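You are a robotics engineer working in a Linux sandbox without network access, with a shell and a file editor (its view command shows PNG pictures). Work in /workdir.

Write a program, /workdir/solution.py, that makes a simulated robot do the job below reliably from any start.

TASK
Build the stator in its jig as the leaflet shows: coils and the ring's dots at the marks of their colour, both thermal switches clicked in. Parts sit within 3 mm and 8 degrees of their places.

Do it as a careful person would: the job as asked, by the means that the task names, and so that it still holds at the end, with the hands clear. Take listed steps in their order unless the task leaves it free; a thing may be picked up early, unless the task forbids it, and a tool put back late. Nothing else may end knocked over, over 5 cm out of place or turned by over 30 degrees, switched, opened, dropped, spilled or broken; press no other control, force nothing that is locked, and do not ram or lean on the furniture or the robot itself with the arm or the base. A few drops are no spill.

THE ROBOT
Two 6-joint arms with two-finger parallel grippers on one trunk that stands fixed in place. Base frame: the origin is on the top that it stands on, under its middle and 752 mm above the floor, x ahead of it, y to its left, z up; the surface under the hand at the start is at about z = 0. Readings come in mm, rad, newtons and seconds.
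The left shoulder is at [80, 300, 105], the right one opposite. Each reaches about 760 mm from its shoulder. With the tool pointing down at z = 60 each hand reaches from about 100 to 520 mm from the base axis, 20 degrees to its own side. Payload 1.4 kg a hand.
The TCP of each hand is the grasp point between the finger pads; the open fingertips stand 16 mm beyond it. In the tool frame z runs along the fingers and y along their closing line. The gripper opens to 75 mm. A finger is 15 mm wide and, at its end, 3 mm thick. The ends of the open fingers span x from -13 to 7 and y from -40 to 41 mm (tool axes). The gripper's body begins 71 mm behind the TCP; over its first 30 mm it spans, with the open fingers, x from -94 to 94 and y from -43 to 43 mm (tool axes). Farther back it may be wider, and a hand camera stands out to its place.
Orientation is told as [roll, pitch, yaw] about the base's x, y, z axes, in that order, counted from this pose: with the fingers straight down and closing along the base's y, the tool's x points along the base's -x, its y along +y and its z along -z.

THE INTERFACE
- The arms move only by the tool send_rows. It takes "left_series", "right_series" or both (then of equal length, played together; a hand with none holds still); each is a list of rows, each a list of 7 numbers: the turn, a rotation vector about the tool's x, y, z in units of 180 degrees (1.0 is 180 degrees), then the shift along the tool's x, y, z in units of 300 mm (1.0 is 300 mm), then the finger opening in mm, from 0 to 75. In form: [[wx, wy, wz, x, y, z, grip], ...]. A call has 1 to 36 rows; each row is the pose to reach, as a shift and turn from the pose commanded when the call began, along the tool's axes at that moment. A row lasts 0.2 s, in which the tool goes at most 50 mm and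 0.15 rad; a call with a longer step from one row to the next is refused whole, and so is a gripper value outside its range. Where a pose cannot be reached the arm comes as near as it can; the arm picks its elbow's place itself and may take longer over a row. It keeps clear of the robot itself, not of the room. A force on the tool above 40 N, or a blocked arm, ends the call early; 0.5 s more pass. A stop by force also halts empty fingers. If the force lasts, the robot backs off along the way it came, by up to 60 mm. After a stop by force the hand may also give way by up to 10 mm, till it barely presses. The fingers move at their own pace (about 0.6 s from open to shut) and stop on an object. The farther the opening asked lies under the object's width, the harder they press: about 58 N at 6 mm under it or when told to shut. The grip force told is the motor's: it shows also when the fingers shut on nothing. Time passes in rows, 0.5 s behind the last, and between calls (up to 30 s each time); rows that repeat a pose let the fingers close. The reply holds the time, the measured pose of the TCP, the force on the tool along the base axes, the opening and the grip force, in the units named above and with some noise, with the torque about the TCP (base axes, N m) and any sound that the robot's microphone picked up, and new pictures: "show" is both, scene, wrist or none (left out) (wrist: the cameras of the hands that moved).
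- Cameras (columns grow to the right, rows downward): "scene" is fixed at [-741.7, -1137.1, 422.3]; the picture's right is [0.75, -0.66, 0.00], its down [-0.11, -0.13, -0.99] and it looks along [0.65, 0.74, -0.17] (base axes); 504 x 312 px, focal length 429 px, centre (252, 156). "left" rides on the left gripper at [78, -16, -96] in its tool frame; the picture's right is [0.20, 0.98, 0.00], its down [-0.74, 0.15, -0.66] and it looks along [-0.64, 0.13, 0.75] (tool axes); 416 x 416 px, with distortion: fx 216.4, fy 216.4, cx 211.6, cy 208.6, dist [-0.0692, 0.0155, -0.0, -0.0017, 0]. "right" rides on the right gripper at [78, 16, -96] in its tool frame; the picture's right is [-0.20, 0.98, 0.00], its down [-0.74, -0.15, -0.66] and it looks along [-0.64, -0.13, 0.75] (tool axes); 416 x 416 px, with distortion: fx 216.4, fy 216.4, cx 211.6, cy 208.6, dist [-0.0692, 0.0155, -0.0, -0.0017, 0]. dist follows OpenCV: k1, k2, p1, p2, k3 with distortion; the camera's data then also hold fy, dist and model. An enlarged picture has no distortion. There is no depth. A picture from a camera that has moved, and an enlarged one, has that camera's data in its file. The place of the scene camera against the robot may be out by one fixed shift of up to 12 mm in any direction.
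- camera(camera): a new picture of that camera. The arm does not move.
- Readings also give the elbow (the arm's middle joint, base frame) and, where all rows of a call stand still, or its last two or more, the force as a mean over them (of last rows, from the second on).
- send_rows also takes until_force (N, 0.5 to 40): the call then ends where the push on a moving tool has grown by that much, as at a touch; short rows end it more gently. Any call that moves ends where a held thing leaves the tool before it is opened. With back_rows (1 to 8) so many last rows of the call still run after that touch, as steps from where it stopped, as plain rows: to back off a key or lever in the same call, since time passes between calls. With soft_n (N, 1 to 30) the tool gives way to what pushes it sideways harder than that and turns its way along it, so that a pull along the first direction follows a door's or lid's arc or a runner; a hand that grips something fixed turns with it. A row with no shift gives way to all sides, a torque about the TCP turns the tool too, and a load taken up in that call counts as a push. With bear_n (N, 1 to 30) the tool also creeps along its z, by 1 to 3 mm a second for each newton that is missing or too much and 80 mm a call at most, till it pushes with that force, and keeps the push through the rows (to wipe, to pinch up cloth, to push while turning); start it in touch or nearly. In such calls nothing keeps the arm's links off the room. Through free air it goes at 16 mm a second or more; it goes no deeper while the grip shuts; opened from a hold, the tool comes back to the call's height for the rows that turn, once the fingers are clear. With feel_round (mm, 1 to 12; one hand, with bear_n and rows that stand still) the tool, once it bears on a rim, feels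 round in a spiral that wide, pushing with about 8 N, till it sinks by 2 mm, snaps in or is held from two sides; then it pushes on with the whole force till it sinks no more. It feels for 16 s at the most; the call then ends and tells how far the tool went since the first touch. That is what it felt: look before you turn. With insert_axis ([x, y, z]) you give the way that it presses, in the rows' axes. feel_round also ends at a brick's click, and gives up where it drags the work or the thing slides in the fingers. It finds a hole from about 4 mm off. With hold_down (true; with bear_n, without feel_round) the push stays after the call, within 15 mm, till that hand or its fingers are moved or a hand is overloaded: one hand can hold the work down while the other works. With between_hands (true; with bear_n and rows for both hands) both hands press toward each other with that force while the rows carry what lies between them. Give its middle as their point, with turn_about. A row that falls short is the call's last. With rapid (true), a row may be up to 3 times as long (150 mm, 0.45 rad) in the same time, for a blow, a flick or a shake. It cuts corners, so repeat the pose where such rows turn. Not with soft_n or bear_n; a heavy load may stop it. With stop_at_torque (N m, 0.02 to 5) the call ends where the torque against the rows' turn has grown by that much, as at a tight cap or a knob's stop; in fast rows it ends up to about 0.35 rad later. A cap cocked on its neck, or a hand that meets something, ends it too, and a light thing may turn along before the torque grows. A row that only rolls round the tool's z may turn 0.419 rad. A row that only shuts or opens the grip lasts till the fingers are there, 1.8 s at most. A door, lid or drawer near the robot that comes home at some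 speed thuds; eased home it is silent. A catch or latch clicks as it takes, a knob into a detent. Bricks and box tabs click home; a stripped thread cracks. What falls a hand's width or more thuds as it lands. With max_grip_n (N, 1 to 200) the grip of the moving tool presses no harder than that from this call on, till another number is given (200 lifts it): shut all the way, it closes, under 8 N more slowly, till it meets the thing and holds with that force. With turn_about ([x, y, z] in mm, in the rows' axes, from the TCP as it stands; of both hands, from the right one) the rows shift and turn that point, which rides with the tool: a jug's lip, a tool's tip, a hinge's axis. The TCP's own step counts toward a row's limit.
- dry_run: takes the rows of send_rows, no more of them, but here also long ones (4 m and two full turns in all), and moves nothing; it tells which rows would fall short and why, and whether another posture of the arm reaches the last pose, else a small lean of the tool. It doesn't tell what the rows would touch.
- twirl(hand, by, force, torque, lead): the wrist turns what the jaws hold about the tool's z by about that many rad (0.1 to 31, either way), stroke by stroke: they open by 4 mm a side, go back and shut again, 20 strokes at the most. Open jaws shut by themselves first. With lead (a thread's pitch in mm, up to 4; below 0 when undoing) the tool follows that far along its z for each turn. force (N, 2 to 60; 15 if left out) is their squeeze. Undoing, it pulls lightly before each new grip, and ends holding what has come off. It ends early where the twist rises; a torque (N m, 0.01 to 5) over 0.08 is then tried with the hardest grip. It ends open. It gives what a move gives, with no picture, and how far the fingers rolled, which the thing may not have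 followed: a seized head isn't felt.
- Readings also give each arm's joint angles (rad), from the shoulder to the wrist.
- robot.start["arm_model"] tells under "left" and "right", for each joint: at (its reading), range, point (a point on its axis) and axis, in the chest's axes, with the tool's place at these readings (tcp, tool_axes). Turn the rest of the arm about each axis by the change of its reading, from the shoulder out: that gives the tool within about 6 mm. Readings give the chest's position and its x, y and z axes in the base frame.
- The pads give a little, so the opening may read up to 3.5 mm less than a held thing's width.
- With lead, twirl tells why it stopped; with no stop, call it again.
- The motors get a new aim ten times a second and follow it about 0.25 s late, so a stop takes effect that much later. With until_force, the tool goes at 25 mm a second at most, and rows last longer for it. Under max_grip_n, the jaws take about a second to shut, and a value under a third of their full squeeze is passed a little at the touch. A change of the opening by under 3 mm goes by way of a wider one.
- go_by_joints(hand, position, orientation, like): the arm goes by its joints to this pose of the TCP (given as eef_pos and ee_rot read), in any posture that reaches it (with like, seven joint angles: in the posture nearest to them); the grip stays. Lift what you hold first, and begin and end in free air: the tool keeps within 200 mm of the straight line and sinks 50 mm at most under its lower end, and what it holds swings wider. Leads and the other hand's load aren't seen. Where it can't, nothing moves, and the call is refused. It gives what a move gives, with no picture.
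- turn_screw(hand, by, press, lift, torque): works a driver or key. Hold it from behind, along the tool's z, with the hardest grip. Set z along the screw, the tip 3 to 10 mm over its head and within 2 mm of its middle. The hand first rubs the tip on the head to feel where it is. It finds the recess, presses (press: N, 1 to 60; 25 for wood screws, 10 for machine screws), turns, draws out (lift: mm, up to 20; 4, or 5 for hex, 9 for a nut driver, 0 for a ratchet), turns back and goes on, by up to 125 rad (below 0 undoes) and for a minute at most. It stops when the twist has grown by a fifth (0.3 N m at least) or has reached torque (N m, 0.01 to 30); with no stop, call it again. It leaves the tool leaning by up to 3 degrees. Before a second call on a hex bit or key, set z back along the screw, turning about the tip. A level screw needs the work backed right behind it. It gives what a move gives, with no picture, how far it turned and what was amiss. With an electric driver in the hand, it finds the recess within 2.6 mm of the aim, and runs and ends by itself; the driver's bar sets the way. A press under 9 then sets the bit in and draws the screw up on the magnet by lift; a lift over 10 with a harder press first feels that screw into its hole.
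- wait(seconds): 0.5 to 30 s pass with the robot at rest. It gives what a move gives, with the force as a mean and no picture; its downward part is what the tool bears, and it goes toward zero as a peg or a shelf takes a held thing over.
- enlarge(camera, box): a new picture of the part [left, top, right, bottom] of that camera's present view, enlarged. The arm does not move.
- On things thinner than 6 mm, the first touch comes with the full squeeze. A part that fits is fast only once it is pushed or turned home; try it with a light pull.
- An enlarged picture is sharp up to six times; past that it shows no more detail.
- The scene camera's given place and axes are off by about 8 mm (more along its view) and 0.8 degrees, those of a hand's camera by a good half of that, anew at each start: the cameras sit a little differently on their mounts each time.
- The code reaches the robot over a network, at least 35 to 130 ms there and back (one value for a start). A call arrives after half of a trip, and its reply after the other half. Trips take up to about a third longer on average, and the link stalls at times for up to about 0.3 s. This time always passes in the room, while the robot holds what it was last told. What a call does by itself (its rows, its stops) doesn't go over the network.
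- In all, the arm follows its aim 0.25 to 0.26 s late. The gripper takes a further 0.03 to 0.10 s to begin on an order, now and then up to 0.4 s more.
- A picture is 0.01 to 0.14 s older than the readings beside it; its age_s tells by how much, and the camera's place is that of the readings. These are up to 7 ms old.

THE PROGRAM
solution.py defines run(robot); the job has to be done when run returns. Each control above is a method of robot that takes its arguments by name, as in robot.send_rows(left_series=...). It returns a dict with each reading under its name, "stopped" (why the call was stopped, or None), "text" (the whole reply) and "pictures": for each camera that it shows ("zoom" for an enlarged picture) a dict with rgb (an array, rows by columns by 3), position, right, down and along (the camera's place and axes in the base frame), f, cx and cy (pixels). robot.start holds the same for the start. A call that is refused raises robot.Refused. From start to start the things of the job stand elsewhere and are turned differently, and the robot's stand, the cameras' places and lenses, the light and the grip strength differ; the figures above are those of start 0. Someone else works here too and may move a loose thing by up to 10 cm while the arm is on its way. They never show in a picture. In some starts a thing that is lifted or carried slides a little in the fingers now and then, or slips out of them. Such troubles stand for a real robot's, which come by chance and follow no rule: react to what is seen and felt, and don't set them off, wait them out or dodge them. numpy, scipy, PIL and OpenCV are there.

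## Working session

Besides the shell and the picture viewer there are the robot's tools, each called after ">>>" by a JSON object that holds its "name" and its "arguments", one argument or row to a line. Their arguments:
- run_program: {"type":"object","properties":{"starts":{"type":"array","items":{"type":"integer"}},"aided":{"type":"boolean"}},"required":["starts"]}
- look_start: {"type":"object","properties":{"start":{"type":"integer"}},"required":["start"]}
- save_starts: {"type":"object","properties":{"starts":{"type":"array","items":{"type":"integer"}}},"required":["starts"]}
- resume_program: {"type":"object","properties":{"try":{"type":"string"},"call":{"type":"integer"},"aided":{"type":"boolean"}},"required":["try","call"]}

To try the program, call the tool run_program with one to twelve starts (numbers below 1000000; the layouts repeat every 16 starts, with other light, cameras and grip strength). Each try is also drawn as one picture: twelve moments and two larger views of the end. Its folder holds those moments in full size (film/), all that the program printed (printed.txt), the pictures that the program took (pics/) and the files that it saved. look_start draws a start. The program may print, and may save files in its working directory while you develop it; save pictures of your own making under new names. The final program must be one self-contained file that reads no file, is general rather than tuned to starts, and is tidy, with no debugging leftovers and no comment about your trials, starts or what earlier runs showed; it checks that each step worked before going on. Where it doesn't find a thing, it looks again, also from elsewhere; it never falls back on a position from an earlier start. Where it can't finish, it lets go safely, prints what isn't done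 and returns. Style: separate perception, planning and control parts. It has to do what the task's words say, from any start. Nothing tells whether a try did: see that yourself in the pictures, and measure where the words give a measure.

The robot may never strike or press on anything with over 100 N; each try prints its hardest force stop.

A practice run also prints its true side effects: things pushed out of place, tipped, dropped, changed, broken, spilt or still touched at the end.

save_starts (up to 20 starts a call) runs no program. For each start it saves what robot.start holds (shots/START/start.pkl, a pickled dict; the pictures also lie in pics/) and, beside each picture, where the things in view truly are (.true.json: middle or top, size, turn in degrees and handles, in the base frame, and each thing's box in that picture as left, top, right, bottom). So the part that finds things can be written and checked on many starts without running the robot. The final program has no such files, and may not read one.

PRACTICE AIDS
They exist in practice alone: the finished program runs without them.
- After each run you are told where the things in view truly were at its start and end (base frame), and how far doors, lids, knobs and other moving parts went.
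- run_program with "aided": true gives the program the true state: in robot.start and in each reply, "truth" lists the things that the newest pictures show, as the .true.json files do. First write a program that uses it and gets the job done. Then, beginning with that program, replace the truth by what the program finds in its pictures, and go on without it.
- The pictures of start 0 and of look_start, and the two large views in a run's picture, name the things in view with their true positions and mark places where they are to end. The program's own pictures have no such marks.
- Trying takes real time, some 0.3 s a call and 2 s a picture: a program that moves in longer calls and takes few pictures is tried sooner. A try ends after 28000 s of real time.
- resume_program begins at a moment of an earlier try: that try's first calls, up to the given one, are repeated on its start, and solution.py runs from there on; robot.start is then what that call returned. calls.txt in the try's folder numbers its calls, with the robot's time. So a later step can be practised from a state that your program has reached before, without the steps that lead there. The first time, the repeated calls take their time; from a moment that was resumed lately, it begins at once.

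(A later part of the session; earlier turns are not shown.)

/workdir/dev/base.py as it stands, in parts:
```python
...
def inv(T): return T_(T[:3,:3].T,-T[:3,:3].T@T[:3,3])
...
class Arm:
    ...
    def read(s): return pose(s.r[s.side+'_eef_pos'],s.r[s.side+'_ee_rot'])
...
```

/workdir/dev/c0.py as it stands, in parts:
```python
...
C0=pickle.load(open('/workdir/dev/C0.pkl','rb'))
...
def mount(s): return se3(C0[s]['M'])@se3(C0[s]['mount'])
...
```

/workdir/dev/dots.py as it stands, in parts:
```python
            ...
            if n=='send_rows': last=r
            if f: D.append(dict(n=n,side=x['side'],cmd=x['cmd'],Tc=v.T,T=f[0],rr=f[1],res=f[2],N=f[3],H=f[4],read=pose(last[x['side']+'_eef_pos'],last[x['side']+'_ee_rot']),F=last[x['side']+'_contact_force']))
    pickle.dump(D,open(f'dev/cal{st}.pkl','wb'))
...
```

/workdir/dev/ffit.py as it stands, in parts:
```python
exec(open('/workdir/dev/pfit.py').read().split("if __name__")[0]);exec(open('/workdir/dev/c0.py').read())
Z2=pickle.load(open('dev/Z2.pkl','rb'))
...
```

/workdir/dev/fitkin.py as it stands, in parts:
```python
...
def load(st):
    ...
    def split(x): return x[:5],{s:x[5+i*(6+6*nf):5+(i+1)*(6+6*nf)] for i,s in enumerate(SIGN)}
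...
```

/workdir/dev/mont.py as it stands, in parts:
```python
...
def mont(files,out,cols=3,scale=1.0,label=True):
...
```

View /workdir/pics/m.png

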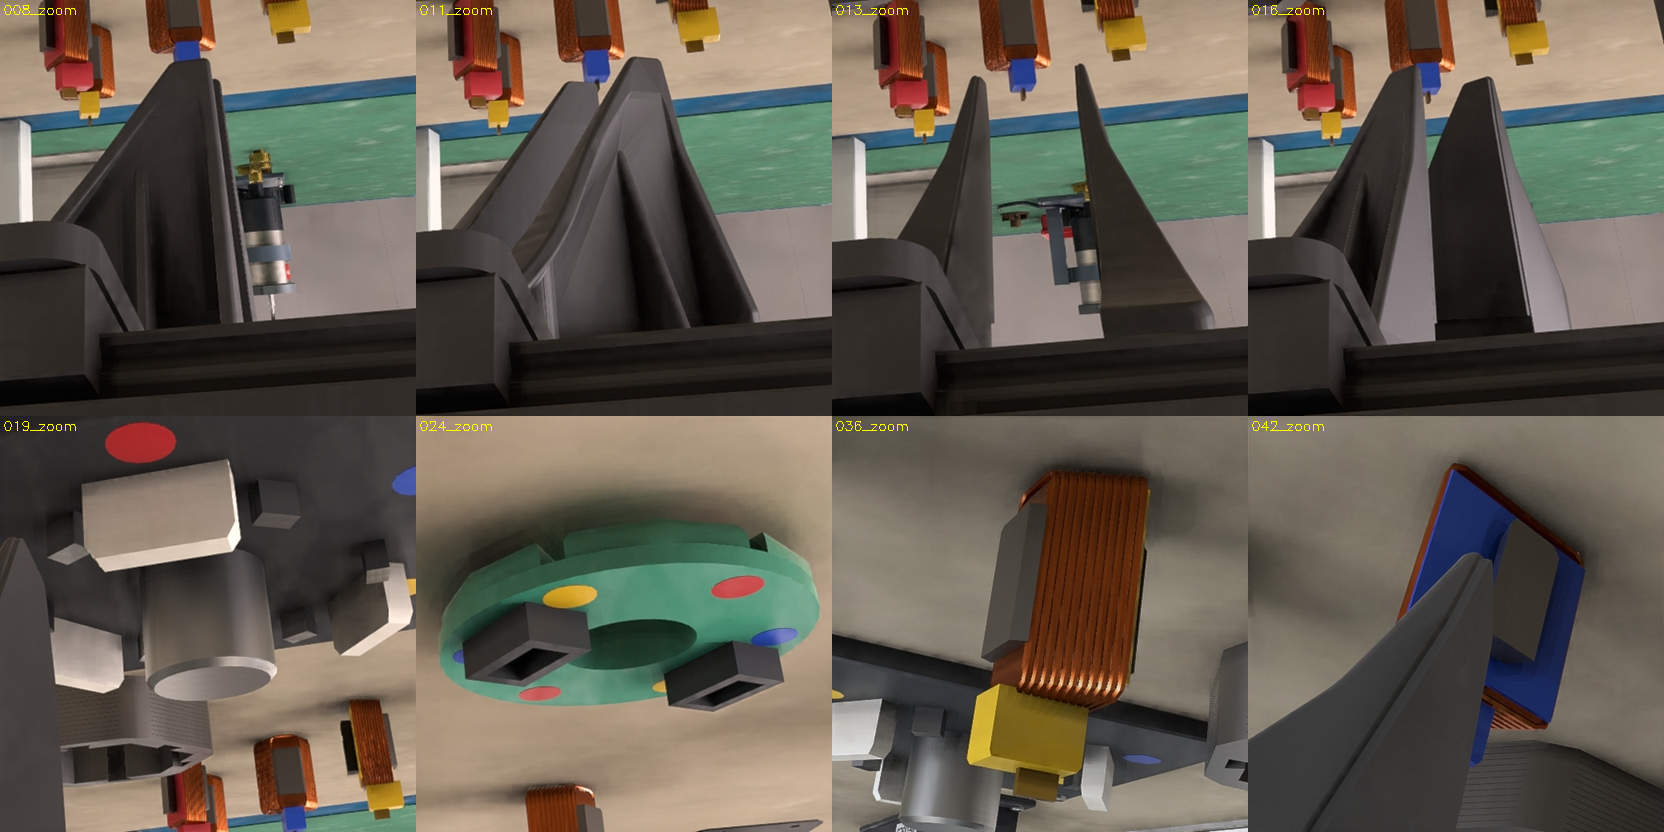

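```bash
mkdir -p /workdir/src && cd /workdir && python3 - <<'EOF'
import pickle,numpy as np
np.set_printoptions(precision=4,suppress=True)
C=pickle.load(open('dev/C0.pkl','rb'))
for s in ('left','right'): print(s,{k:(np.degrees(v) if k in('off','k','b') else v) for k,v in C[s].items()})
EOF
python3 dev/fitkin3.py 2>&1 | head -40; cat dev/mont.py
```

```text
left {'base': array([-0.2073,  1.9716,  1.7734,  0.0001, -0.0128, -0.    ]), 'mount': array([ 3.0688,  4.5736,  6.8024,  0.0038,  0.0013, -0.002 ]), 'off': array([ 1.9193,  0.1635, -0.4119, -3.26  , -0.8308,  0.8922]), 'k': array([0.    , 0.0351, 0.0861, 0.2447, 1.036 , 0.0665]), 'b': array([-0.1724, -0.0146, -0.0106, -0.0182, -0.0557, -0.0453]), 'M': array([ 78.1323, -16.3783, -96.7844,  -0.5996,  -0.4868,   1.3013])}
right {'base': array([ 0.1976, -1.9616, -1.786 , -0.0054, -0.0186, -0.    ]), 'mount': array([-2.0844,  0.9521,  0.1294,  0.001 ,  0.0054,  0.0057]), 'off': array([-2.9838,  0.0645,  0.0815,  1.8091, -2.4493, -0.3551]), 'k': array([-0.    ,  0.0464,  0.0506,  0.4163,  0.8135, -0.0313]), 'b': array([-0.1785, -0.0396, -0.0129, -0.0186, -0.0654, -0.0562]), 'M': array([ 78.2426,  16.3959, -96.2196,  -0.5151,  -0.6313,   1.6879])}
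jig [-1.69 -0.64  1.43 -0.  ] rms [0.24 0.23 0.17 0.07 0.07 0.04]
  left
[[-0.21  1.97  1.77  0.   -0.73 -0.  ]
 [ 3.07  4.57  6.8   0.22  0.08 -0.12]]
[[ 1.92  0.16 -0.41 -3.26 -0.83  0.89]
 [ 0.    0.04  0.09  0.24  1.04  0.07]
 [-0.17 -0.01 -0.01 -0.02 -0.06 -0.05]]
  right
[[ 0.2  -1.96 -1.79 -0.31 -1.07 -0.  ]
 [-2.08  0.95  0.13  0.06  0.31  0.33]]
[[-2.98  0.06  0.08  1.81 -2.45 -0.36]
 [-0.    0.05  0.05  0.42  0.81 -0.03]
 [-0.18 -0.04 -0.01 -0.02 -0.07 -0.06]]
jig [-2.24 -0.29  0.43 -0.  ] rms [0.24 0.22 0.16 0.07 0.07 0.04]
jig [-2.38 -0.42  0.49 -0.  ] rms [0.23 0.22 0.16 0.07 0.07 0.04]
  left
[[-0.21  2.02  1.52  0.12 -0.66 -0.  ]
 [-0.78 -0.13  0.38 -0.05  0.   -0.01]
 [ 0.02 -0.13 -0.54 -0.07 -0.    0.1 ]
 [-0.51 -0.13 -0.21  0.01 -0.01 -0.01]
 [-0.21 -0.13 -0.15 -0.   -0.02 -0.07]
 [-0.21  0.33 -0.06 -0.01  0.06  0.  ]
 [ 3.09  5.19  6.29  0.23  0.08 -0.12]]
[[ 2.03  0.41 -0.48 -3.45 -0.77  1.  ]
 [ 0.    0.02  0.08  0.23  0.86 -0.01]
 [-0.17 -0.01 -0.01 -0.02 -0.05 -0.05]]
  right
[[ 0.2  -2.01 -1.54 -0.38 -1.   -0.  ]
 [-0.34  0.25 -0.39  0.15 -0.   -0.01]
 [ 0.    0.25 -0.44  0.03 -0.   -0.04]
 [-0.31  0.25 -0.02 -0.08  0.01 -0.02]
 [ 0.18  0.25 -0.62  0.01  0.01  0.04]
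 [ 0.18  0.18  0.04  0.01 -0.01  0.  ]
 [-2.13  1.33 -0.17  0.06  0.31  0.33]]
[[-2.91 -0.02 -0.1   1.73 -2.34 -0.34]
 [-0.    0.05  0.09  0.4   0.64 -0.02]
 [-0.18 -0.04 -0.01 -0.02 -0.07 -0.05]]
jig [-2.35 -0.49  0.4  -0.  ] rms [0.23 0.21 0.16 0.07 0.06 0.04]
jig [-1.82 -1.33  0.17 -0.  ] rms [0.23 0.21 0.15 0.06 0.06 0.04]
jig [-1.74 -0.34  1.02 -0.  ] rms [0.29 0.28 0.18 0.07 0.07 0.05]
import sys,cv2,numpy as np
def mont(files,out,cols=3,scale=1.0,label=True):
    ims=[cv2.imread(f) if isinstance(f,str) else f for f in files]
    ims=[cv2.resize(i,None,fx=scale,fy=scale,interpolation=cv2.INTER_CUBIC if scale>1 else cv2.INTER_AREA) for i in ims]
    H=max(i.shape[0] for i in ims);W=max(i.shape[1] for i in ims)
    rows=(len(ims)+cols-1)//cols
    M=np.zeros((rows*H,cols*W,3),np.uint8)
    for k,i in enumerate(ims):
        y,x=(k//cols)*H,(k%cols)*W
        M[y:y+i.shape[0],x:x+i.shape[1]]=i
        if label and isinstance(files[k],str): cv2.putText(M,files[k].split('/')[-1][:-4],(x+3,y+14),0,0.45,(0,255,255),1)
    cv2.imwrite(out,M)
if __name__=='__main__':
    mont(sys.argv[3:],'pics/m.png',int(sys.argv[1]),float(sys.argv[2]))
```

```bash
cd /workdir && cat > src/a_geometry.py <<'EOF'
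"""Builds the stator in its jig: yoke, six coils, six wedges, link ring, two thermal switches.

Lengths are in mm, angles in rad, poses are 4 x 4 matrices. The world frame lies close to the
robot's base frame, with the bench top at z = 0. The file has these parts: geometry, shapes,
arm model, perception, planning, control, and the job itself.
"""
import functools
import itertools

import cv2
import numpy as np
from scipy.spatial import ConvexHull
from scipy.spatial.transform import Rotation

# ======================================================================================
# Geometry
# ======================================================================================

X, Y, Z = np.eye(3)
DEG = np.pi / 180
DOWN = np.diag([-1.0, 1.0, -1.0])  # the tool's axes with the fingers straight down


def unit(v):
    return v / (np.linalg.norm(v, axis=-1, keepdims=True) + 1e-12)


def skew(a):
    return np.array([[0, -a[2], a[1]], [a[2], 0, -a[0]], [-a[1], a[0], 0]])


def spin(axis, angle):
    k = skew(axis)
    return np.eye(3) + np.sin(angle) * k + (1 - np.cos(angle)) * k @ k


def frame(rotation=np.eye(3), position=(0, 0, 0)):
    pose = np.eye(4)
    pose[:3, :3], pose[:3, 3] = rotation, position
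    return pose


def shift(x=0.0, y=0.0, z=0.0):
    return frame(position=(x, y, z))


def turn(axis, angle, about=np.zeros(3)):
    rotation = spin(axis, angle)
    return frame(rotation, about - rotation @ about)


def inverse(pose):
    return frame(pose[:3, :3].T, -pose[:3, :3].T @ pose[:3, 3])


def apply(pose, points):
    return np.asarray(points) @ pose[:3, :3].T + pose[:3, 3]


def from_twist(twist):
    """Pose from a shift and a rotation vector."""
    return frame(Rotation.from_rotvec(twist[3:]).as_matrix(), twist[:3])


def to_twist(pose):
    return np.r_[pose[:3, 3], Rotation.from_matrix(pose[:3, :3]).as_rotvec()]


def lever(pose, point):
    """Maps a small twist in the axes of a pose to the shift of a point and a turn, in world axes."""
    rotation = pose[:3, :3]
    return np.block([[rotation, -skew(point - pose[:3, 3]) @ rotation], [np.zeros((3, 3)), rotation]])


def heading(pose):
    return np.arctan2(pose[1, 0], pose[0, 0])


def apart(a, b):
    """Distance of two points seen from above."""
    return np.hypot(a[0] - b[0], a[1] - b[1])


def angle_between(a, b):
    return np.arccos(np.clip((np.sum(a[:3, :3] * b[:3, :3]) - 1) / 2, -1, 1))


def certainty(*spreads):
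    """Information matrix of independent errors."""
    return np.diag(1 / np.square(np.array(spreads, float)))


EOF
cat > src/b_shapes.py <<'EOF'
# ======================================================================================
# Shapes: every thing is a set of painted convex solids
# ======================================================================================

PAINTS = {
    'bench': (150, 136, 112), 'plate': (46, 47, 52), 'red': (170, 36, 42), 'yellow': (200, 160, 36),
    'blue': (38, 62, 160), 'white': (205, 200, 190), 'steel': (84, 84, 84), 'iron': (66, 64, 62),
    'copper': (105, 46, 20), 'brass': (120, 95, 40), 'green': (56, 122, 92), 'black': (52, 50, 50),
    'orange': (205, 88, 36), 'tin': (112, 100, 84), 'finger': (70, 70, 76)}
PAINT_NAMES = list(PAINTS)
ALBEDO = np.array(list(PAINTS.values()), np.float32)
COLOURS = ('red', 'yellow', 'blue')
PLATE_TOP = 8.0
MARK_RADIUS = 72.0
FINGERTIP = 14.0  # from the TCP to the end of the fingers


class Body:
    """Solids given as (corners, paint, spacing of the edge samples or 0 for none)."""

    def __init__(self, solids):
        self.corners = np.vstack([corners for corners, _, _ in solids])
        self.centre = (self.corners.min(0) + self.corners.max(0)) / 2
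        self.radius = np.linalg.norm(self.corners - self.centre, axis=1).max()
        self.solids, samples = [], []
        for corners, paint, spacing in solids:
            planes = ConvexHull(corners).equations
            planes = planes[np.unique(planes.round(5) + 0.0, axis=0, return_index=True)[1]]
            middle = corners.mean(0)
            self.solids.append((planes, PAINT_NAMES.index(paint), middle,
                                np.linalg.norm(corners - middle, axis=1).max()))
            if spacing:
                samples += self._edge_samples(corners, planes, spacing)
        samples = np.array(samples).reshape(-1, 4, 3)
        self.points, self.tangents, self.faces = samples[:, 0], samples[:, 1], samples[:, 2:]

    @staticmethod
    def _edge_samples(corners, planes, spacing):
        on = abs(corners @ planes[:, :3].T + planes[:, 3]) < 2e-3
        is_decal = np.ptp(corners[:, 2]) < 0.2
        samples = []
        for i, j in zip(*np.nonzero(np.triu(on.astype(int) @ on.T == 2, 1))):
            edge = corners[j] - corners[i]
            length = np.linalg.norm(edge)
            if length < 0.8 or is_decal and corners[i, 2] < corners[:, 2].max():
                continue
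            count = max(1, round(length / spacing))
            samples += [[corners[i] + edge * (k + 0.5) / count, edge / length, *planes[on[i] & on[j], :3]]
                        for k in range(count)]
        return samples

    def clearance(self, points, limit):
        """Lower bound of the distance from the points to the body, at most the limit."""
        points = points[np.linalg.norm(points - self.centre, axis=1) < self.radius + limit]
        if not len(points):
            return limit
        return min(limit, *((points @ planes[:, :3].T + planes[:, 3]).max(1).min() for planes, *_ in self.solids))


def prism(outline, bottom, top):
    return np.array([[x, y, z] for z in (bottom, top) for x, y in outline], float)


def box(x0, x1, y0, y1, z0, z1):
    return prism([(x0, y0), (x1, y0), (x1, y1), (x0, y1)], z0, z1)


def taper(x0, half0, x1, half1, z0, z1):
    return prism([(x0, -half0), (x1, -half1), (x1, half1), (x0, half0)], z0, z1)


def circle(radius, count, x=0.0):
    angles = np.arange(count) * 2 * np.pi / count
    return np.c_[x + radius * np.cos(angles), radius * np.sin(angles)]


def turned(corners, degrees):
    return corners @ spin(Z, degrees * DEG).T


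@functools.cache
def jig_body(marks):
    """Origin on the plate's top; mark k lies at k * 60 degrees."""
    solids = [(box(-81.1, 81.1, -81.1, 81.1, -PLATE_TOP, 0), 'plate', 6),
              (np.vstack([prism(circle(18.5, 24), 0, 33), prism(circle(16.5, 24), 33, 35)[24:]]), 'steel', 8)]
    for k, colour in enumerate(marks):
        solids += [(turned(prism(circle(7.5, 20, MARK_RADIUS), 0, 0.05), 60 * k), colour, 3),
                   (turned(box(44.7, 50.9, -5, 5, 0, 9), 60 * k + 30), 'iron', 0)]
    block = np.vstack([box(51.5, 60, -17, 17, 0, 17.5), box(53.5, 58, -15, 15, 17.5, 19.5)[4:]])
    return Body(solids + [(turned(block, angle), 'white', 4) for angle in (60, 180, 300)])


def yoke_body():
    """A hexagonal ring with a dovetail slot in the middle of each side."""
    slope, corner = np.tan(30 * DEG), (55 * np.cos(30 * DEG), 27.5)
    back = [(46, -46 * slope), (corner[0], -corner[1]), (51, -21.7), (51, 21.7), corner, (46, 46 * slope)]
    cheeks = [[(40, s * 4.6), (46, s * 6.75), (46, s * 46 * slope), (40, s * 40 * slope)] for s in (1, -1)]
    return Body([(turned(prism(outline, 0, 28), 60 * k), 'iron', 3) for k in range(6) for outline in [back] + cheeks])


def coil_body(colour):
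    """Origin under the tab, x toward the dovetail."""
    winding = np.vstack([taper(-5.8, 9.25, 10.7, 18.5, 3, 42.2), taper(-5.8, 6.3, 10.7, 15.5, 0, 45.2)])
    return Body([(winding, 'copper', 2), (box(10.7, 11.16, -17.64, 17.64, 1.9, 44.6), colour, 2),
                 (taper(11.16, 3.76, 17.53, 6.18, 9.9, 36.9), 'iron', 1.5),
                 (taper(-9.04, 7.53, -5.8, 9.25, 9.7, 36.8), 'iron', 2),
                 (box(-9, 9, -5.68, 5.68, 45.2, 58), colour, 1), (box(-0.9, 7.1, -0.9, 0.9, 58, 63), 'brass', 1.5)])


@functools.cache
def ring_body(marks):
    outer, inner = circle(41, 24), circle(15, 24)
    solids = [(prism([inner[k], outer[k], outer[k - 1], inner[k - 1]], 6, 16), 'green', 5) for k in range(24)]
    solids += [(turned(prism(circle(5.23, 16, 33), 16, 16.05), 60 * k), c, 2) for k, c in enumerate(marks)]
    walls = [box(20.6, 23.63, -11.4, 11.4, 16, 24), box(32.37, 35.4, -11.4, 11.4, 16, 24),
             box(23.63, 32.37, 8.38, 11.4, 16, 24), box(23.63, 32.37, -11.4, -8.38, 16, 24)]
    return Body(solids + [(turned(wall, angle), 'black', 2) for angle in (90, 270) for wall in walls])


def finger_body(side):
    levels = [(FINGERTIP, -4.6, 6.75, -0.15, 2.86), (-11.8, -28, 6.9, 0.65, 7.15), (-55, -64.5, 6.6, 3.1, 25.25)]
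    rings = [[(x, side * y, z) for x in (x0, x1) for y in (y0, y1)] for z, x0, x1, y0, y1 in levels]
    return Body([(np.array(a + b), 'finger', spacing) for a, b, spacing in zip(rings, rings[1:], (1.5, 3))])


YOKE = yoke_body()
COILS = {colour: coil_body(colour) for colour in COLOURS}
WEDGE = Body([(box(-12.1, 12.1, -2.45, 2.45, 0, 58), 'white', 1.5)])
SWITCH = Body([(box(-7.9, 7.9, -3.95, 3.95, 0, 12.5), 'tin', 1), (box(-7.9, 7.9, -3.95, 3.95, 12.5, 23.7), 'orange', 1)])
RACK = Body([(box(-19.9, 19.9, -125, 125, 0, 3.3), 'plate', 5), (box(-18.7, 18.7, -105, 105, 3.3, 18.6), 'plate', 5)])
RACK_SLOTS = [shift(0, 36 * k - 90, 4) for k in range(6)]
FINGERS = {side: finger_body(side) for side in (1, -1)}
PALM = Body([(box(-80, 7, -62, 62, -101, -55), 'finger', 0)])


def hand_scene(tool, opening):
    """The hand as (body, pose) pairs, fingers first."""
    return [(body, tool @ shift(y=side * opening / 2)) for side, body in FINGERS.items()] + [(PALM, tool)]


def cast(scene, origin, rays):
    """Casts unit rays into a scene of (body, pose) pairs over the bench: range, paint, normal, index."""
    reach = np.where(rays[:, 2] < -1e-3, -origin[2] / np.minimum(rays[:, 2], -1e-3), 1e4)
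    paints, normals, owners = np.zeros(len(rays), int), np.tile(Z, (len(rays), 1)), np.full(len(rays), -1)

    def toward(directions, centre, radius):
        gap = centre @ centre - radius ** 2
        return directions @ centre > np.sqrt(gap) if gap > 0 else np.ones(len(directions), bool)

    for index, (body, pose) in enumerate(scene):
        start, local = (origin - pose[:3, 3]) @ pose[:3, :3], rays @ pose[:3, :3]
        near = np.nonzero(toward(local, body.centre - start, body.radius))[0]
        local = local[near]
        for planes, paint, middle, radius in body.solids if len(near) else ():
            aimed = toward(local, middle - start, radius)
            if not aimed.any():
                continue
            slopes = local[aimed] @ planes[:, :3].T + 1e-12
            ranges = -(planes[:, :3] @ start + planes[:, 3]) / slopes
            entries = np.where(slopes < 0, ranges, -1e9)
            entry, chosen = entries.max(1), near[aimed]
            hit = (entry < np.where(slopes > 0, ranges, 1e9).min(1)) & (entry > 0) & (entry < reach[chosen])
            chosen = chosen[hit]
            reach[chosen], paints[chosen], owners[chosen] = entry[hit], paint, index
            normals[chosen] = planes[entries[hit].argmax(1), :3] @ pose[:3, :3].T
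    return reach, paints, normals, owners


EOF
cat > src/c_arm.py <<'EOF'
# ======================================================================================
# Arm model: nominal kinematics, and the true arm as calibrated against the jig
# ======================================================================================

SIDES = {'left': 1.0, 'right': -1.0}
JOINT_LOW = np.array([-2.583, -1.535, 0.035, -1.535, 0.035, -2.059])
JOINT_HIGH = np.array([3.019, 2.059, 3.054, 1.535, 3.106, 2.059])
JOINT_REFERENCE = np.array([0, 0, 1, 1, 1, 0]) * np.pi / 2


def shoulder(side):
    return np.array([60, 300 * SIDES[side], 105.0])


def chain(side, joints):
    """Nominal tool pose, and a point on each joint's axis and its direction."""
    sign, y = SIDES[side], 300 * SIDES[side]
    points = np.array([[60, y, 64], [80, y, 105], [80, y, 369], [325, y, 429], [325, y, 355], [325, y, 319.7]])
    axes = np.array([-sign * Z, Y, Y, Y, sign * X, sign * Z])
    motion = np.eye(4)
    for k, angle in enumerate(joints - JOINT_REFERENCE):
        step = turn(axes[k], angle, points[k])
        points[k], axes[k] = apply(motion, points[k]), motion[:3, :3] @ axes[k]
        motion = motion @ step
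    return motion @ frame(DOWN, (281, y, 188.75)), points, axes


def forward(side, joints):
    return chain(side, joints)[0]


def backward(side, tool):
    """Nominal joint angles for a tool pose, or None beyond the reach."""
    sign = SIDES[side]
    wrist = apply(tool, (-44, 0, -166.25)) - shoulder(side)
    bearing = np.arctan2(wrist[1], wrist[0])
    local = spin(Z, -bearing) @ tool[:3, :3]
    sway, pitch = np.arcsin(np.clip(local[1, 2], -1, 1)), np.arctan2(-local[0, 2], -local[2, 2])
    across = (spin(Y, pitch) @ spin(X, sway)).T @ local[:, 0]
    out, up = np.hypot(wrist[0], wrist[1]) - 20 + 74 * np.sin(pitch), wrist[2] + 74 * np.cos(pitch)
    upper, fore, span = 264.0, np.hypot(245, 60), np.hypot(out, up)
    if span > upper + fore - 4:
        return None
    bend = np.arccos(np.clip((span ** 2 - upper ** 2 - fore ** 2) / (2 * upper * fore), -1, 1))
    lift = np.arctan2(out, up) - np.arctan2(fore * np.sin(bend), upper + fore * np.cos(bend))
    elbow = bend + np.arctan2(60, 245)
    return np.array([(-sign * bearing - JOINT_LOW[0]) % (2 * np.pi) + JOINT_LOW[0], lift, elbow,
                     pitch + np.pi - lift - elbow, np.pi / 2 + sign * sway, sign * np.arctan2(-across[1], -across[0])])


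def room(joints):
    """Distance to the nearest joint limit."""
    return -1.0 if joints is None else min((joints - JOINT_LOW).min(), (JOINT_HIGH - joints).min())


def gravity_torques(side, joints):
    tool, points, axes = chain(side, joints)
    centres = np.array([(points[1] + points[2]) / 2, (points[2] + points[3]) / 2, points[3], apply(tool, (-40, 0, -110))])
    weights = 9.81e-3 * np.array([1.47, 0.98, 0.8, 0.9]) * (np.array([1, 2, 3, 5]) >= np.arange(6)[:, None])
    moments = weights @ centres - weights.sum(1)[:, None] * points
    return (np.cross(moments, -Z) * axes).sum(1)


class ArmModel:
    """Where the camera and the fingers truly are at given joint readings.

    Five groups of six errors: base pose, joint zeros, sag per N m, play, and camera mount.
    """
    EXPECTED = np.r_[np.zeros(12), np.array([0, .045, .07, .33, .85, 0, -.175, -.03, -.012, -.02, -.06, -.05]) * DEG,
                     np.zeros(6)]
    SPREAD = np.r_[3, 3, 3, .015, .015, 1e-4, np.full(6, 0.04),
                   np.array([1e-3, .02, .03, .12, .2, .03, .025, .02, .01, .01, .02, .02]) * DEG, 1, 1, 1.5, .005, .005, .005]

    def __init__(self, side, nominal_mount):
        self.side, self.nominal_mount = side, nominal_mount
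        self.mount = nominal_mount  # the camera in the frame of the fingers
        self.errors = self.EXPECTED.copy()

    def _base(self):
        pivot = shift(*shoulder(self.side))
        return pivot @ from_twist(self.errors[:6]) @ inverse(pivot)

    def _loads(self, joints, lead):
        return np.array([np.ones(6), gravity_torques(self.side, joints), np.tanh(400 * lead) * np.ones(6)])

    def _bend(self, joints, lead):
        return (self.errors[6:24].reshape(3, 6) * self._loads(joints, lead)).sum(0)

    def camera(self, joints, lead=0.0):
        """lead: how far the joints' commands lie ahead of their readings."""
        flange = self._base() @ forward(self.side, joints + self._bend(joints, lead))
        return flange @ self.mount @ from_twist(self.errors[24:])

    def tool(self, joints, lead=0.0):
        return self.camera(joints, lead) @ inverse(self.mount)

    def joints(self, tool):
        """Joint readings that put the fingers at a true pose, or None beyond the reach."""
        flange = tool @ self.mount @ inverse(self.mount @ from_twist(self.errors[24:]))
        joints = backward(self.side, inverse(self._base()) @ flange)
        return None if joints is None else joints - self._bend(joints, 0.0)

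    def sensitivity(self, joints, lead, point):
        """How a point that rides with the camera shifts and turns with each error."""
        base = self._base()
        _, points, axes = chain(self.side, joints + self._bend(joints, lead))
        points, axes = apply(base, points), axes @ base[:3, :3].T
        by_joint = np.c_[np.cross(axes, point - points), axes].T
        return np.hstack([lever(base @ shift(*shoulder(self.side)), point),
                          *(by_joint * load for load in self._loads(joints, lead)),
                          lever(self.camera(joints, lead), point)])


def calibrate(models, sightings, jig):
    """Fits both arms' errors and the jig's place to sightings of the jig; returns its pose.

    A sighting is (side, joints, lead, jig pose in the camera's frame, information of that pose).
    """
    size = len(ArmModel.EXPECTED)
    columns = {side: slice(3 + k * size, 3 + (k + 1) * size) for k, side in enumerate(models)}
    prior = certainty(1e3, 1e3, 10, *np.tile(ArmModel.SPREAD, len(models)))
    for _ in range(4):
        normal = prior.copy()
        pull = prior @ np.r_[0, 0, 0, np.concatenate([model.EXPECTED - model.errors for model in models.values()])]
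        for side, joints, lead, in_camera, information in sightings:
            seen = models[side].camera(joints, lead) @ in_camera
            misfit = to_twist(inverse(jig) @ seen)
            slope = np.zeros((6, len(pull)))
            slope[[0, 1, 5], [0, 1, 2]] = -1
            slope[:, columns[side]] = lever(jig, jig[:3, 3]).T @ models[side].sensitivity(joints, lead, seen[:3, 3])
            weight = np.linalg.inv(np.linalg.inv(information) + np.diag(np.square([.25, .25, .2, .0012, .0012, .001])))
            weight /= np.sqrt(1 + misfit @ weight @ misfit / 20)
            normal += slope.T @ weight @ slope
            pull -= slope.T @ weight @ misfit
        step = np.linalg.solve(normal, pull)
        jig = jig @ shift(step[0], step[1]) @ turn(Z, step[2])
        for side, model in models.items():
            model.errors += step[columns[side]]
    return jig


EOF
cat > src/d_perception.py <<'EOF'
# ======================================================================================
# Perception
# ======================================================================================

class Picture:
    """A white-balanced picture with the true pose of its camera."""

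    def __init__(self, data, pose, balance):
        self.rgb = data['rgb'].astype(np.float32) * np.float32(balance)
        self.pose, self.eye = pose, pose[:3, 3]
        self.f, self.middle = data['f'], np.array([data['cx'], data['cy']]) - 0.5
        self.distortion = np.array(data.get('dist', np.zeros(5)), float)
        self.size = np.array(self.rgb.shape[1::-1])

    def project(self, points):
        """Pixels of world points; points behind or far beside the camera land far outside."""
        local = apply(inverse(self.pose), points)
        ahead = np.hypot(local[..., 0], local[..., 1]) < 1.7 * local[..., 2]
        x, y = (local[..., k] / np.where(ahead, local[..., 2], 1e9) for k in (0, 1))
        k1, k2, p1, p2, k3 = self.distortion
        r2 = x * x + y * y
        gain = 1 + r2 * (k1 + r2 * (k2 + r2 * k3))
        bent = np.stack([x * gain + 2 * p1 * x * y + p2 * (r2 + 2 * x * x),
                         y * gain + p1 * (r2 + 2 * y * y) + 2 * p2 * x * y], -1)
        return np.where(ahead[..., None], bent * self.f + self.middle, -1e4)

    def inside(self, pixels, margin=0.0):
        return ((pixels >= margin) & (pixels <= self.size - 1 - margin)).all(-1)

    def rays(self, pixels):
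        flat = (np.asarray(pixels, float).reshape(-1, 1, 2) - self.middle) / self.f
        flat = cv2.undistortPointsIter(flat, np.eye(3), self.distortion, None, None, (3, 20, 1e-6))[:, 0]
        return unit(np.c_[flat, np.ones(len(flat))]) @ self.pose[:3, :3].T

    def on_level(self, pixels, height):
        rays = self.rays(pixels)
        return self.eye + rays * ((height - self.eye[2]) / np.minimum(rays[:, 2:], -1e-3))

    def scale(self, point):
        """Pixels per mm at a point."""
        return self.f / max(20.0, (point - self.eye) @ self.pose[:3, 2])

    def sample(self, pixels):
        pixels = pixels.astype(np.float32)
        return cv2.remap(self.rgb, pixels[..., 0], pixels[..., 1], cv2.INTER_LINEAR, borderMode=cv2.BORDER_REPLICATE)


def camera_reading(data):
    left, _, right = np.linalg.svd(np.array([data['right'], data['down'], data['along']]).T)
    return frame(left @ right, data['position'])


def white_balance(pictures):
    """Channel gains that give the bench, which fills most of the upper part of a view, its usual colour."""
    pixels = np.vstack([data['rgb'][:170:4, ::4].reshape(-1, 3) for data in pictures]).astype(float)
    bench = np.median(pixels, axis=0)
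    for _ in range(3):
        bench = np.median(pixels[abs(np.log((pixels + 5) / (bench + 5))).max(1) < 0.35], axis=0)
    return ALBEDO[0] / bench


def colour_masks(rgb):
    hue, saturation, value = cv2.split(cv2.cvtColor(rgb, cv2.COLOR_RGB2HSV))
    vivid = (saturation > 0.52) & (value > 50)
    return {'red': vivid & ((hue < 8) | (hue > 335)), 'orange': vivid & (hue >= 8) & (hue < 30) & (value > 95),
            'yellow': vivid & (hue > 36) & (hue < 64) & (saturation > 0.6), 'blue': vivid & (hue > 214) & (hue < 250),
            'green': (saturation > 0.3) & (value > 45) & (hue > 125) & (hue < 178),
            'dark': (value < 88) & (saturation < 0.27), 'white': (value > 150) & (saturation < 0.15),
            'bench': (value > 85) & (value < 215) & (saturation > 0.16) & (saturation < 0.4) & (hue > 20) & (hue < 60)}


def blobs(picture, mask, height, least, most):
    """Pixel and place of each patch of a mask whose area at that height lies within the bounds (mm^2)."""
    _, _, stats, centres = cv2.connectedComponentsWithStats(mask.astype(np.uint8))
    found = []
    for count, pixel in zip(stats[1:, cv2.CC_STAT_AREA], centres[1:]):
        if count >= 10:
            point = picture.on_level(pixel, height)[0]
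            sight = unit(point - picture.eye)
            if sight[2] < -0.35 and least < count / picture.scale(point) ** 2 * (sight @ picture.pose[:3, 2]) < most:
                found.append((pixel, point))
    return found


# ---- Fitting a body's edges to a picture ----

def visible_edges(picture, scene, count):
    """Edge samples of the first bodies of a scene that show with contrast: point, pixel, normal, step in colour."""
    points, tangents = [], []
    for body, pose in scene[:count]:
        facing = np.einsum('nij,nj->ni', body.faces, body.points - apply(inverse(pose), picture.eye)).min(1) < 0
        points.append(apply(pose, body.points[facing]))
        tangents.append(body.tangents[facing] @ pose[:3, :3].T)
    points, tangents = np.vstack(points), np.vstack(tangents)
    shown = picture.inside(picture.project(points), 4)
    points, tangents = points[shown], tangents[shown]
    sights = unit(points - picture.eye)
    across = np.cross(sights, tangents)
    aside = unit(across) / picture.f
    reach, paints, normals, _ = cast(scene, picture.eye, np.vstack([sights, unit(sights + aside), unit(sights - aside)]))
    _, one, other = np.split(ALBEDO[paints] * (0.76 + 0.24 * normals[:, 2:]), 3)
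    keep = ((reach[:len(points)] > np.linalg.norm(points - picture.eye, axis=1) - 0.3)
            & (np.linalg.norm(across, axis=1) > 0.25) & (np.linalg.norm(one - other, axis=1) > 12))
    points, pixels = points[keep], picture.project(points[keep])
    along = picture.project(points + 0.1 * tangents[keep]) - pixels
    normals = unit(along[:, ::-1] * (1, -1))
    normals *= np.sign(((picture.project(points + 0.1 * across[keep]) - pixels) * normals).sum(1))[:, None]
    return points, pixels, normals, (one - other)[keep]


def seek_edges(picture, pixels, normals, steps, span):
    """Offset along each normal, within a span of pixels, of the expected step in colour, and its strength."""
    offsets = np.arange(-np.ceil(2 * span) - 6, np.ceil(2 * span) + 7) / 2
    line = pixels[:, None] + normals[:, None] * offsets[:, None]
    profile = sum(picture.sample(line + side * normals[:, None, ::-1] * (1, -1)) for side in (-1, 0, 1)) / 3
    taps = np.arange(-4, 5)
    kernel = taps * np.exp(-taps ** 2 / 5.0)
    slope = np.lib.stride_tricks.sliding_window_view(profile, 9, axis=1) @ (2 * kernel / abs(kernel).sum())
    offsets = offsets[5:-5]
    strength = np.einsum('nsc,nc->ns', slope, unit(steps))
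    likeness = (strength / (np.linalg.norm(slope, axis=2) + 1e-6))[:, 1:-1]
    before, here, after = strength[:, :-2], strength[:, 1:-1], strength[:, 2:]
    merit = ((here >= before) & (here > after) & (likeness > 0.5)) * here * likeness * np.exp(-0.75 * (offsets / span) ** 2)
    best = np.arange(len(pixels)), merit.argmax(1)
    finer = (before[best] - after[best]) / np.minimum(before[best] - 2 * here[best] + after[best], -1e-6)
    return offsets[best[1]] + np.clip(finer / 4, -0.5, 0.5), np.where(merit[best] > 0, here[best], 0)


def fit_edges(views, prior, spans):
    """Finds the small motion that lays bodies onto their edges in the pictures.

    A view is (picture, origin, moving bodies posed in that origin, other bodies). Each pass searches
    one span (mm). Returns the motion in the origin's axes, its information and the share of edges met.
    """
    twist, information, share = np.zeros(6), prior, 0.0
    for span in spans:
        slopes, offsets, strengths, widths, slack = [], [], [], [], []
        for picture, origin, movers, others in views:
            origin = origin @ from_twist(twist)
            scene = [(body, origin @ pose) for body, pose in movers] + others
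            points, pixels, normals, steps = visible_edges(picture, scene, len(movers))
            if len(points) < 8:
                continue
            scale = picture.scale(points.mean(0))
            offset, strength = seek_edges(picture, pixels, normals, steps, max(1.5, span * scale))
            slope = np.stack([((picture.project(points + 0.01 * axis) - pixels) * normals).sum(1) / 0.01
                              for axis in origin[:3, :3].T], 1)
            slopes.append(np.c_[slope, np.cross(apply(inverse(origin), points), slope)])
            offsets.append(offset)
            strengths.append(strength)
            widths.append(np.full(len(points), max(1.5, span * scale)))
            slack.append(np.full(len(points), np.hypot(0.3, 0.07 * scale)))
        if not slopes:
            return np.eye(4), prior, 0.0
        slopes, offsets, strengths, widths, slack = map(np.concatenate, (slopes, offsets, strengths, widths, slack))
        trust = np.minimum(strengths / 15, 1) / slack ** 2 * min(1.0, 80 * len(views) / len(offsets))
        step = np.zeros(6)
        for divisor in (2, 3, 4, 5, 5):
            weights = trust / (1 + ((offsets - slopes @ step) * divisor / widths) ** 2) * np.minimum(1, 3 / widths)
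            information = prior + (slopes.T * weights) @ slopes
            step = np.linalg.solve(information, (slopes.T * weights) @ offsets - prior @ twist)
        twist = to_twist(from_twist(twist) @ from_twist(step))
        share = np.mean((strengths > 2.5) & (abs(offsets - slopes @ step) < 3 * slack))
    return from_twist(twist), information, share


# ---- Matching a body's colours to a picture ----

def tint(rgb):
    """Colour coordinates in which shading counts for little."""
    level = np.log(rgb + 20)
    return np.stack([(level[..., 0] - level[..., 1]) / 0.15, (level[..., 2] - level[..., 1]) / 0.15,
                     level.mean(-1) / 0.3], -1)


def paint_evidence(rgb):
    """How much better than the bench each paint, lit or shaded, explains each pixel (last axis: paint)."""
    seen = tint(rgb)[..., None, :]
    misfit = np.minimum(*(np.square(seen - tint(ALBEDO * light)).sum(-1) for light in (1.0, 0.7)))
    misfit = 1 - np.exp(-misfit / 5)
    return (misfit[..., :1] - misfit).astype(np.float32)


def match_poses(picture, bodies, poses, point, span, others):
    """Slides each pose of some bodies over the picture, up to a span (mm) round a point.

    Returns (merit, pose) pairs, the best first; the poses keep their height.
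    """
    centre = np.mean([apply(pose, body.centre) for body, pose in bodies], axis=0)
    radius = max(np.linalg.norm(apply(pose, body.centre) - centre) + body.radius for body, pose in bodies)
    cell = min(radius / 20, 2.5)
    half, extra = int(radius / cell) + 2, int(span / cell) + 1
    aim = np.array([point[0], point[1], apply(poses[0], centre)[2]])
    sight = unit(aim - picture.eye)
    right = unit(np.cross(picture.pose[:3, 1], sight))
    steps = np.arange(-half - extra, half + extra + 1) * cell
    grid = aim + steps[None, :, None] * right + steps[:, None, None] * np.cross(sight, right)
    pixels, rays = picture.project(grid), unit(grid - picture.eye)
    free = cast(others, picture.eye, rays.reshape(-1, 3))[0].reshape(grid.shape[:2]) > np.linalg.norm(aim - picture.eye)
    evidence = paint_evidence(picture.sample(pixels)) * (free & picture.inside(pixels))[..., None]
    inner, found = rays[extra:-extra, extra:-extra], []
    for pose in poses:
        middle = apply(pose, centre)
        pose = shift(*(aim + sight * (middle[2] - aim[2]) / sight[2] - middle)) @ pose
        paints = cast([(body, pose @ own) for body, own in bodies], picture.eye, inner.reshape(-1, 3))[1]
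        paints = paints.reshape(inner.shape[:2])
        merit = sum(cv2.matchTemplate(evidence[..., paint], np.float32(paints == paint), cv2.TM_CCORR)
                    - 0.1 * np.sum(paints == paint) for paint in np.unique(paints) if paint) + np.zeros((2 * extra + 1,) * 2)
        row, column = np.unravel_index(merit.argmax(), merit.shape)
        ray = rays[row + half, column + half]
        place = picture.eye + ray * (middle[2] - picture.eye[2]) / min(ray[2], -0.05)
        found.append((merit[row, column], shift(*(place - apply(pose, centre))) @ pose))
    return sorted(found, key=lambda entry: -entry[0])


def colour_agreement(picture, bodies, others):
    """How well the bodies' paints show where they should (up to 1), and the share of them that is in sight."""
    corners = np.vstack([apply(pose, body.corners) for body, pose in bodies])
    centre = corners.mean(0)
    sight = unit(centre - picture.eye)
    right = unit(np.cross(picture.pose[:3, 1], sight))
    steps = np.linspace(-1, 1, 40) * np.linalg.norm(corners - centre, axis=1).max()
    grid = (centre + steps[None, :, None] * right + steps[:, None, None] * np.cross(sight, right)).reshape(-1, 3)
    rays, pixels = unit(grid - picture.eye), picture.project(grid)
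    reach, paints, _, owners = cast(bodies, picture.eye, rays)
    shown = (owners >= 0) & picture.inside(pixels) & (reach <= cast(others, picture.eye, rays)[0])
    if shown.sum() < 10:
        return 0.0, 0.0
    evidence = paint_evidence(picture.sample(pixels[None, shown])[0])[np.arange(shown.sum()), paints[shown]]
    ideal = paint_evidence(ALBEDO * 0.85).diagonal()[paints[shown]]
    return evidence.sum() / ideal.sum(), shown.sum() / np.sum(owners >= 0)


def locate(picture, bodies, poses, point, span, others):
    """The pose, among some on the bench, in which bodies show near a point, and how sure that is (0 to 1)."""
    results, tried = [], []
    for _, pose in match_poses(picture, bodies, poses, point, span, others):
        if len(tried) < 4 and all(angle_between(pose, other) > 14 * DEG for other in tried):
            tried.append(pose)
            pose, share = settle(picture, bodies, pose, others)
            agreement, shown = colour_agreement(picture, [(body, pose @ own) for body, own in bodies], others)
            results.append((share * np.clip(agreement / 0.7, 0, 1) * min(1, shown / 0.5), pose))
    sureness, pose = max(results, key=lambda entry: entry[0])
    return pose, sureness


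def settle(picture, bodies, pose, others, spans=(3, 2, 1.2, 0.8, 0.6)):
    """Refines the pose of bodies that rest on something level; returns it and the share of edges met."""
    origin = shift(*apply(pose, bodies[0][0].centre))
    movers = [(body, inverse(origin) @ pose @ own) for body, own in bodies]
    motion, _, share = fit_edges([(picture, origin, movers, others)], certainty(10, 10, 1.2, .007, .007, .3), spans)
    return origin @ motion @ inverse(origin) @ pose, share


# ---- The jig, the hand and the leaflet ----

def mark_hexagons(picture):
    """Poses and mark colours of what looks like the jig's ring of six marks, the fullest first."""
    masks = colour_masks(picture.rgb)
    spots = [(k, pixel, point) for k, colour in enumerate(COLOURS)
             for pixel, point in blobs(picture, masks[colour], PLATE_TOP, 50, 290)]
    marks = prism(circle(MARK_RADIUS, 6), 0, 0)[:6]
    found = {}
    for (first, _, a), (second, _, b) in itertools.permutations(spots, 2):
        if first == second or abs(apart(a, b) / MARK_RADIUS - 1) > 0.25:
            continue
        centre = a + spin(Z, 60 * DEG) @ (b - a)
        colours = [(first + k * (second - first)) % 3 for k in range(6)]
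        pairs = [(k, n) for k in range(6) for n, (colour, _, point) in enumerate(spots)
                 if colour == colours[k] and apart(point, centre + turned(a - centre, 60 * k)) < 16]
        if len({k for k, _ in pairs}) == len(pairs) >= 4:
            pose = shift(*centre) @ turn(Z, np.arctan2(*(a - centre)[1::-1]))
            found[frozenset(n for _, n in pairs)] = pairs, pose, tuple(COLOURS[colour] for colour in colours)
    for pairs, pose, colours in sorted(found.values(), key=lambda entry: -len(entry[0]))[:4]:
        local, pixels = marks[[k for k, _ in pairs]], np.array([spots[n][1] for _, n in pairs])
        for _ in range(5):
            now = picture.project(apply(pose, local))
            slope = np.stack([(picture.project(apply(pose @ from_twist(1e-3 * axis), local)) - now).ravel() / 1e-3
                              for axis in np.eye(6)], 1)
            step = np.linalg.solve(slope.T @ slope + certainty(30, 30, 10, .05, .05, .3), slope.T @ (pixels - now).ravel())
            pose = pose @ from_twist(step)
        if pose[2, 2] > np.cos(15 * DEG) and abs(pose[2, 3] - PLATE_TOP) < 45:
            yield pose, colours


def find_jig(picture, hand):
    """(share of edges met, pose, mark colours, information) of the empty jig in a picture, or None."""
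    results = []
    for pose, colours in mark_hexagons(picture):
        floor = shift(z=PLATE_TOP + 0.5 - pose[2, 3])  # keeps the bench under the plate in a roughly posed view
        picture.pose, picture.eye, kept = floor @ picture.pose, apply(floor, picture.eye), picture.pose
        for k in range(6):
            marks, start = colours[k:] + colours[:k], floor @ pose @ turn(Z, 60 * k * DEG)
            view = picture, start, [(jig_body(marks), np.eye(4))], [(body, floor @ own) for body, own in hand]
            motion, information, share = fit_edges([view], certainty(10, 10, 10, .1, .1, .1), (3, 1.5, 0.7))
            results.append((share, inverse(floor) @ start @ motion, marks, information))
        picture.pose, picture.eye = kept, kept[:3, 3]
    best = max(results, key=lambda entry: entry[0], default=None)
    return best if best and best[0] > 0.6 else None


def fit_mount(shots, mount):
    """The camera's pose in the frame of the fingers, from pictures of them as (picture, opening)."""
    views = [(picture, picture.pose @ inverse(mount), hand_scene(np.eye(4), opening), []) for picture, opening in shots]
    motion, _, share = fit_edges(views, certainty(5, 5, 5, .006, .006, .006), (10, 8, 6, 4, 3, 2, 1.2, 0.8, 0.8))
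    return inverse(motion) @ mount, share


def find_leaflet(pictures):
    """The leaflet as a tent on the line where white meets the bench: (body, pose), or None."""
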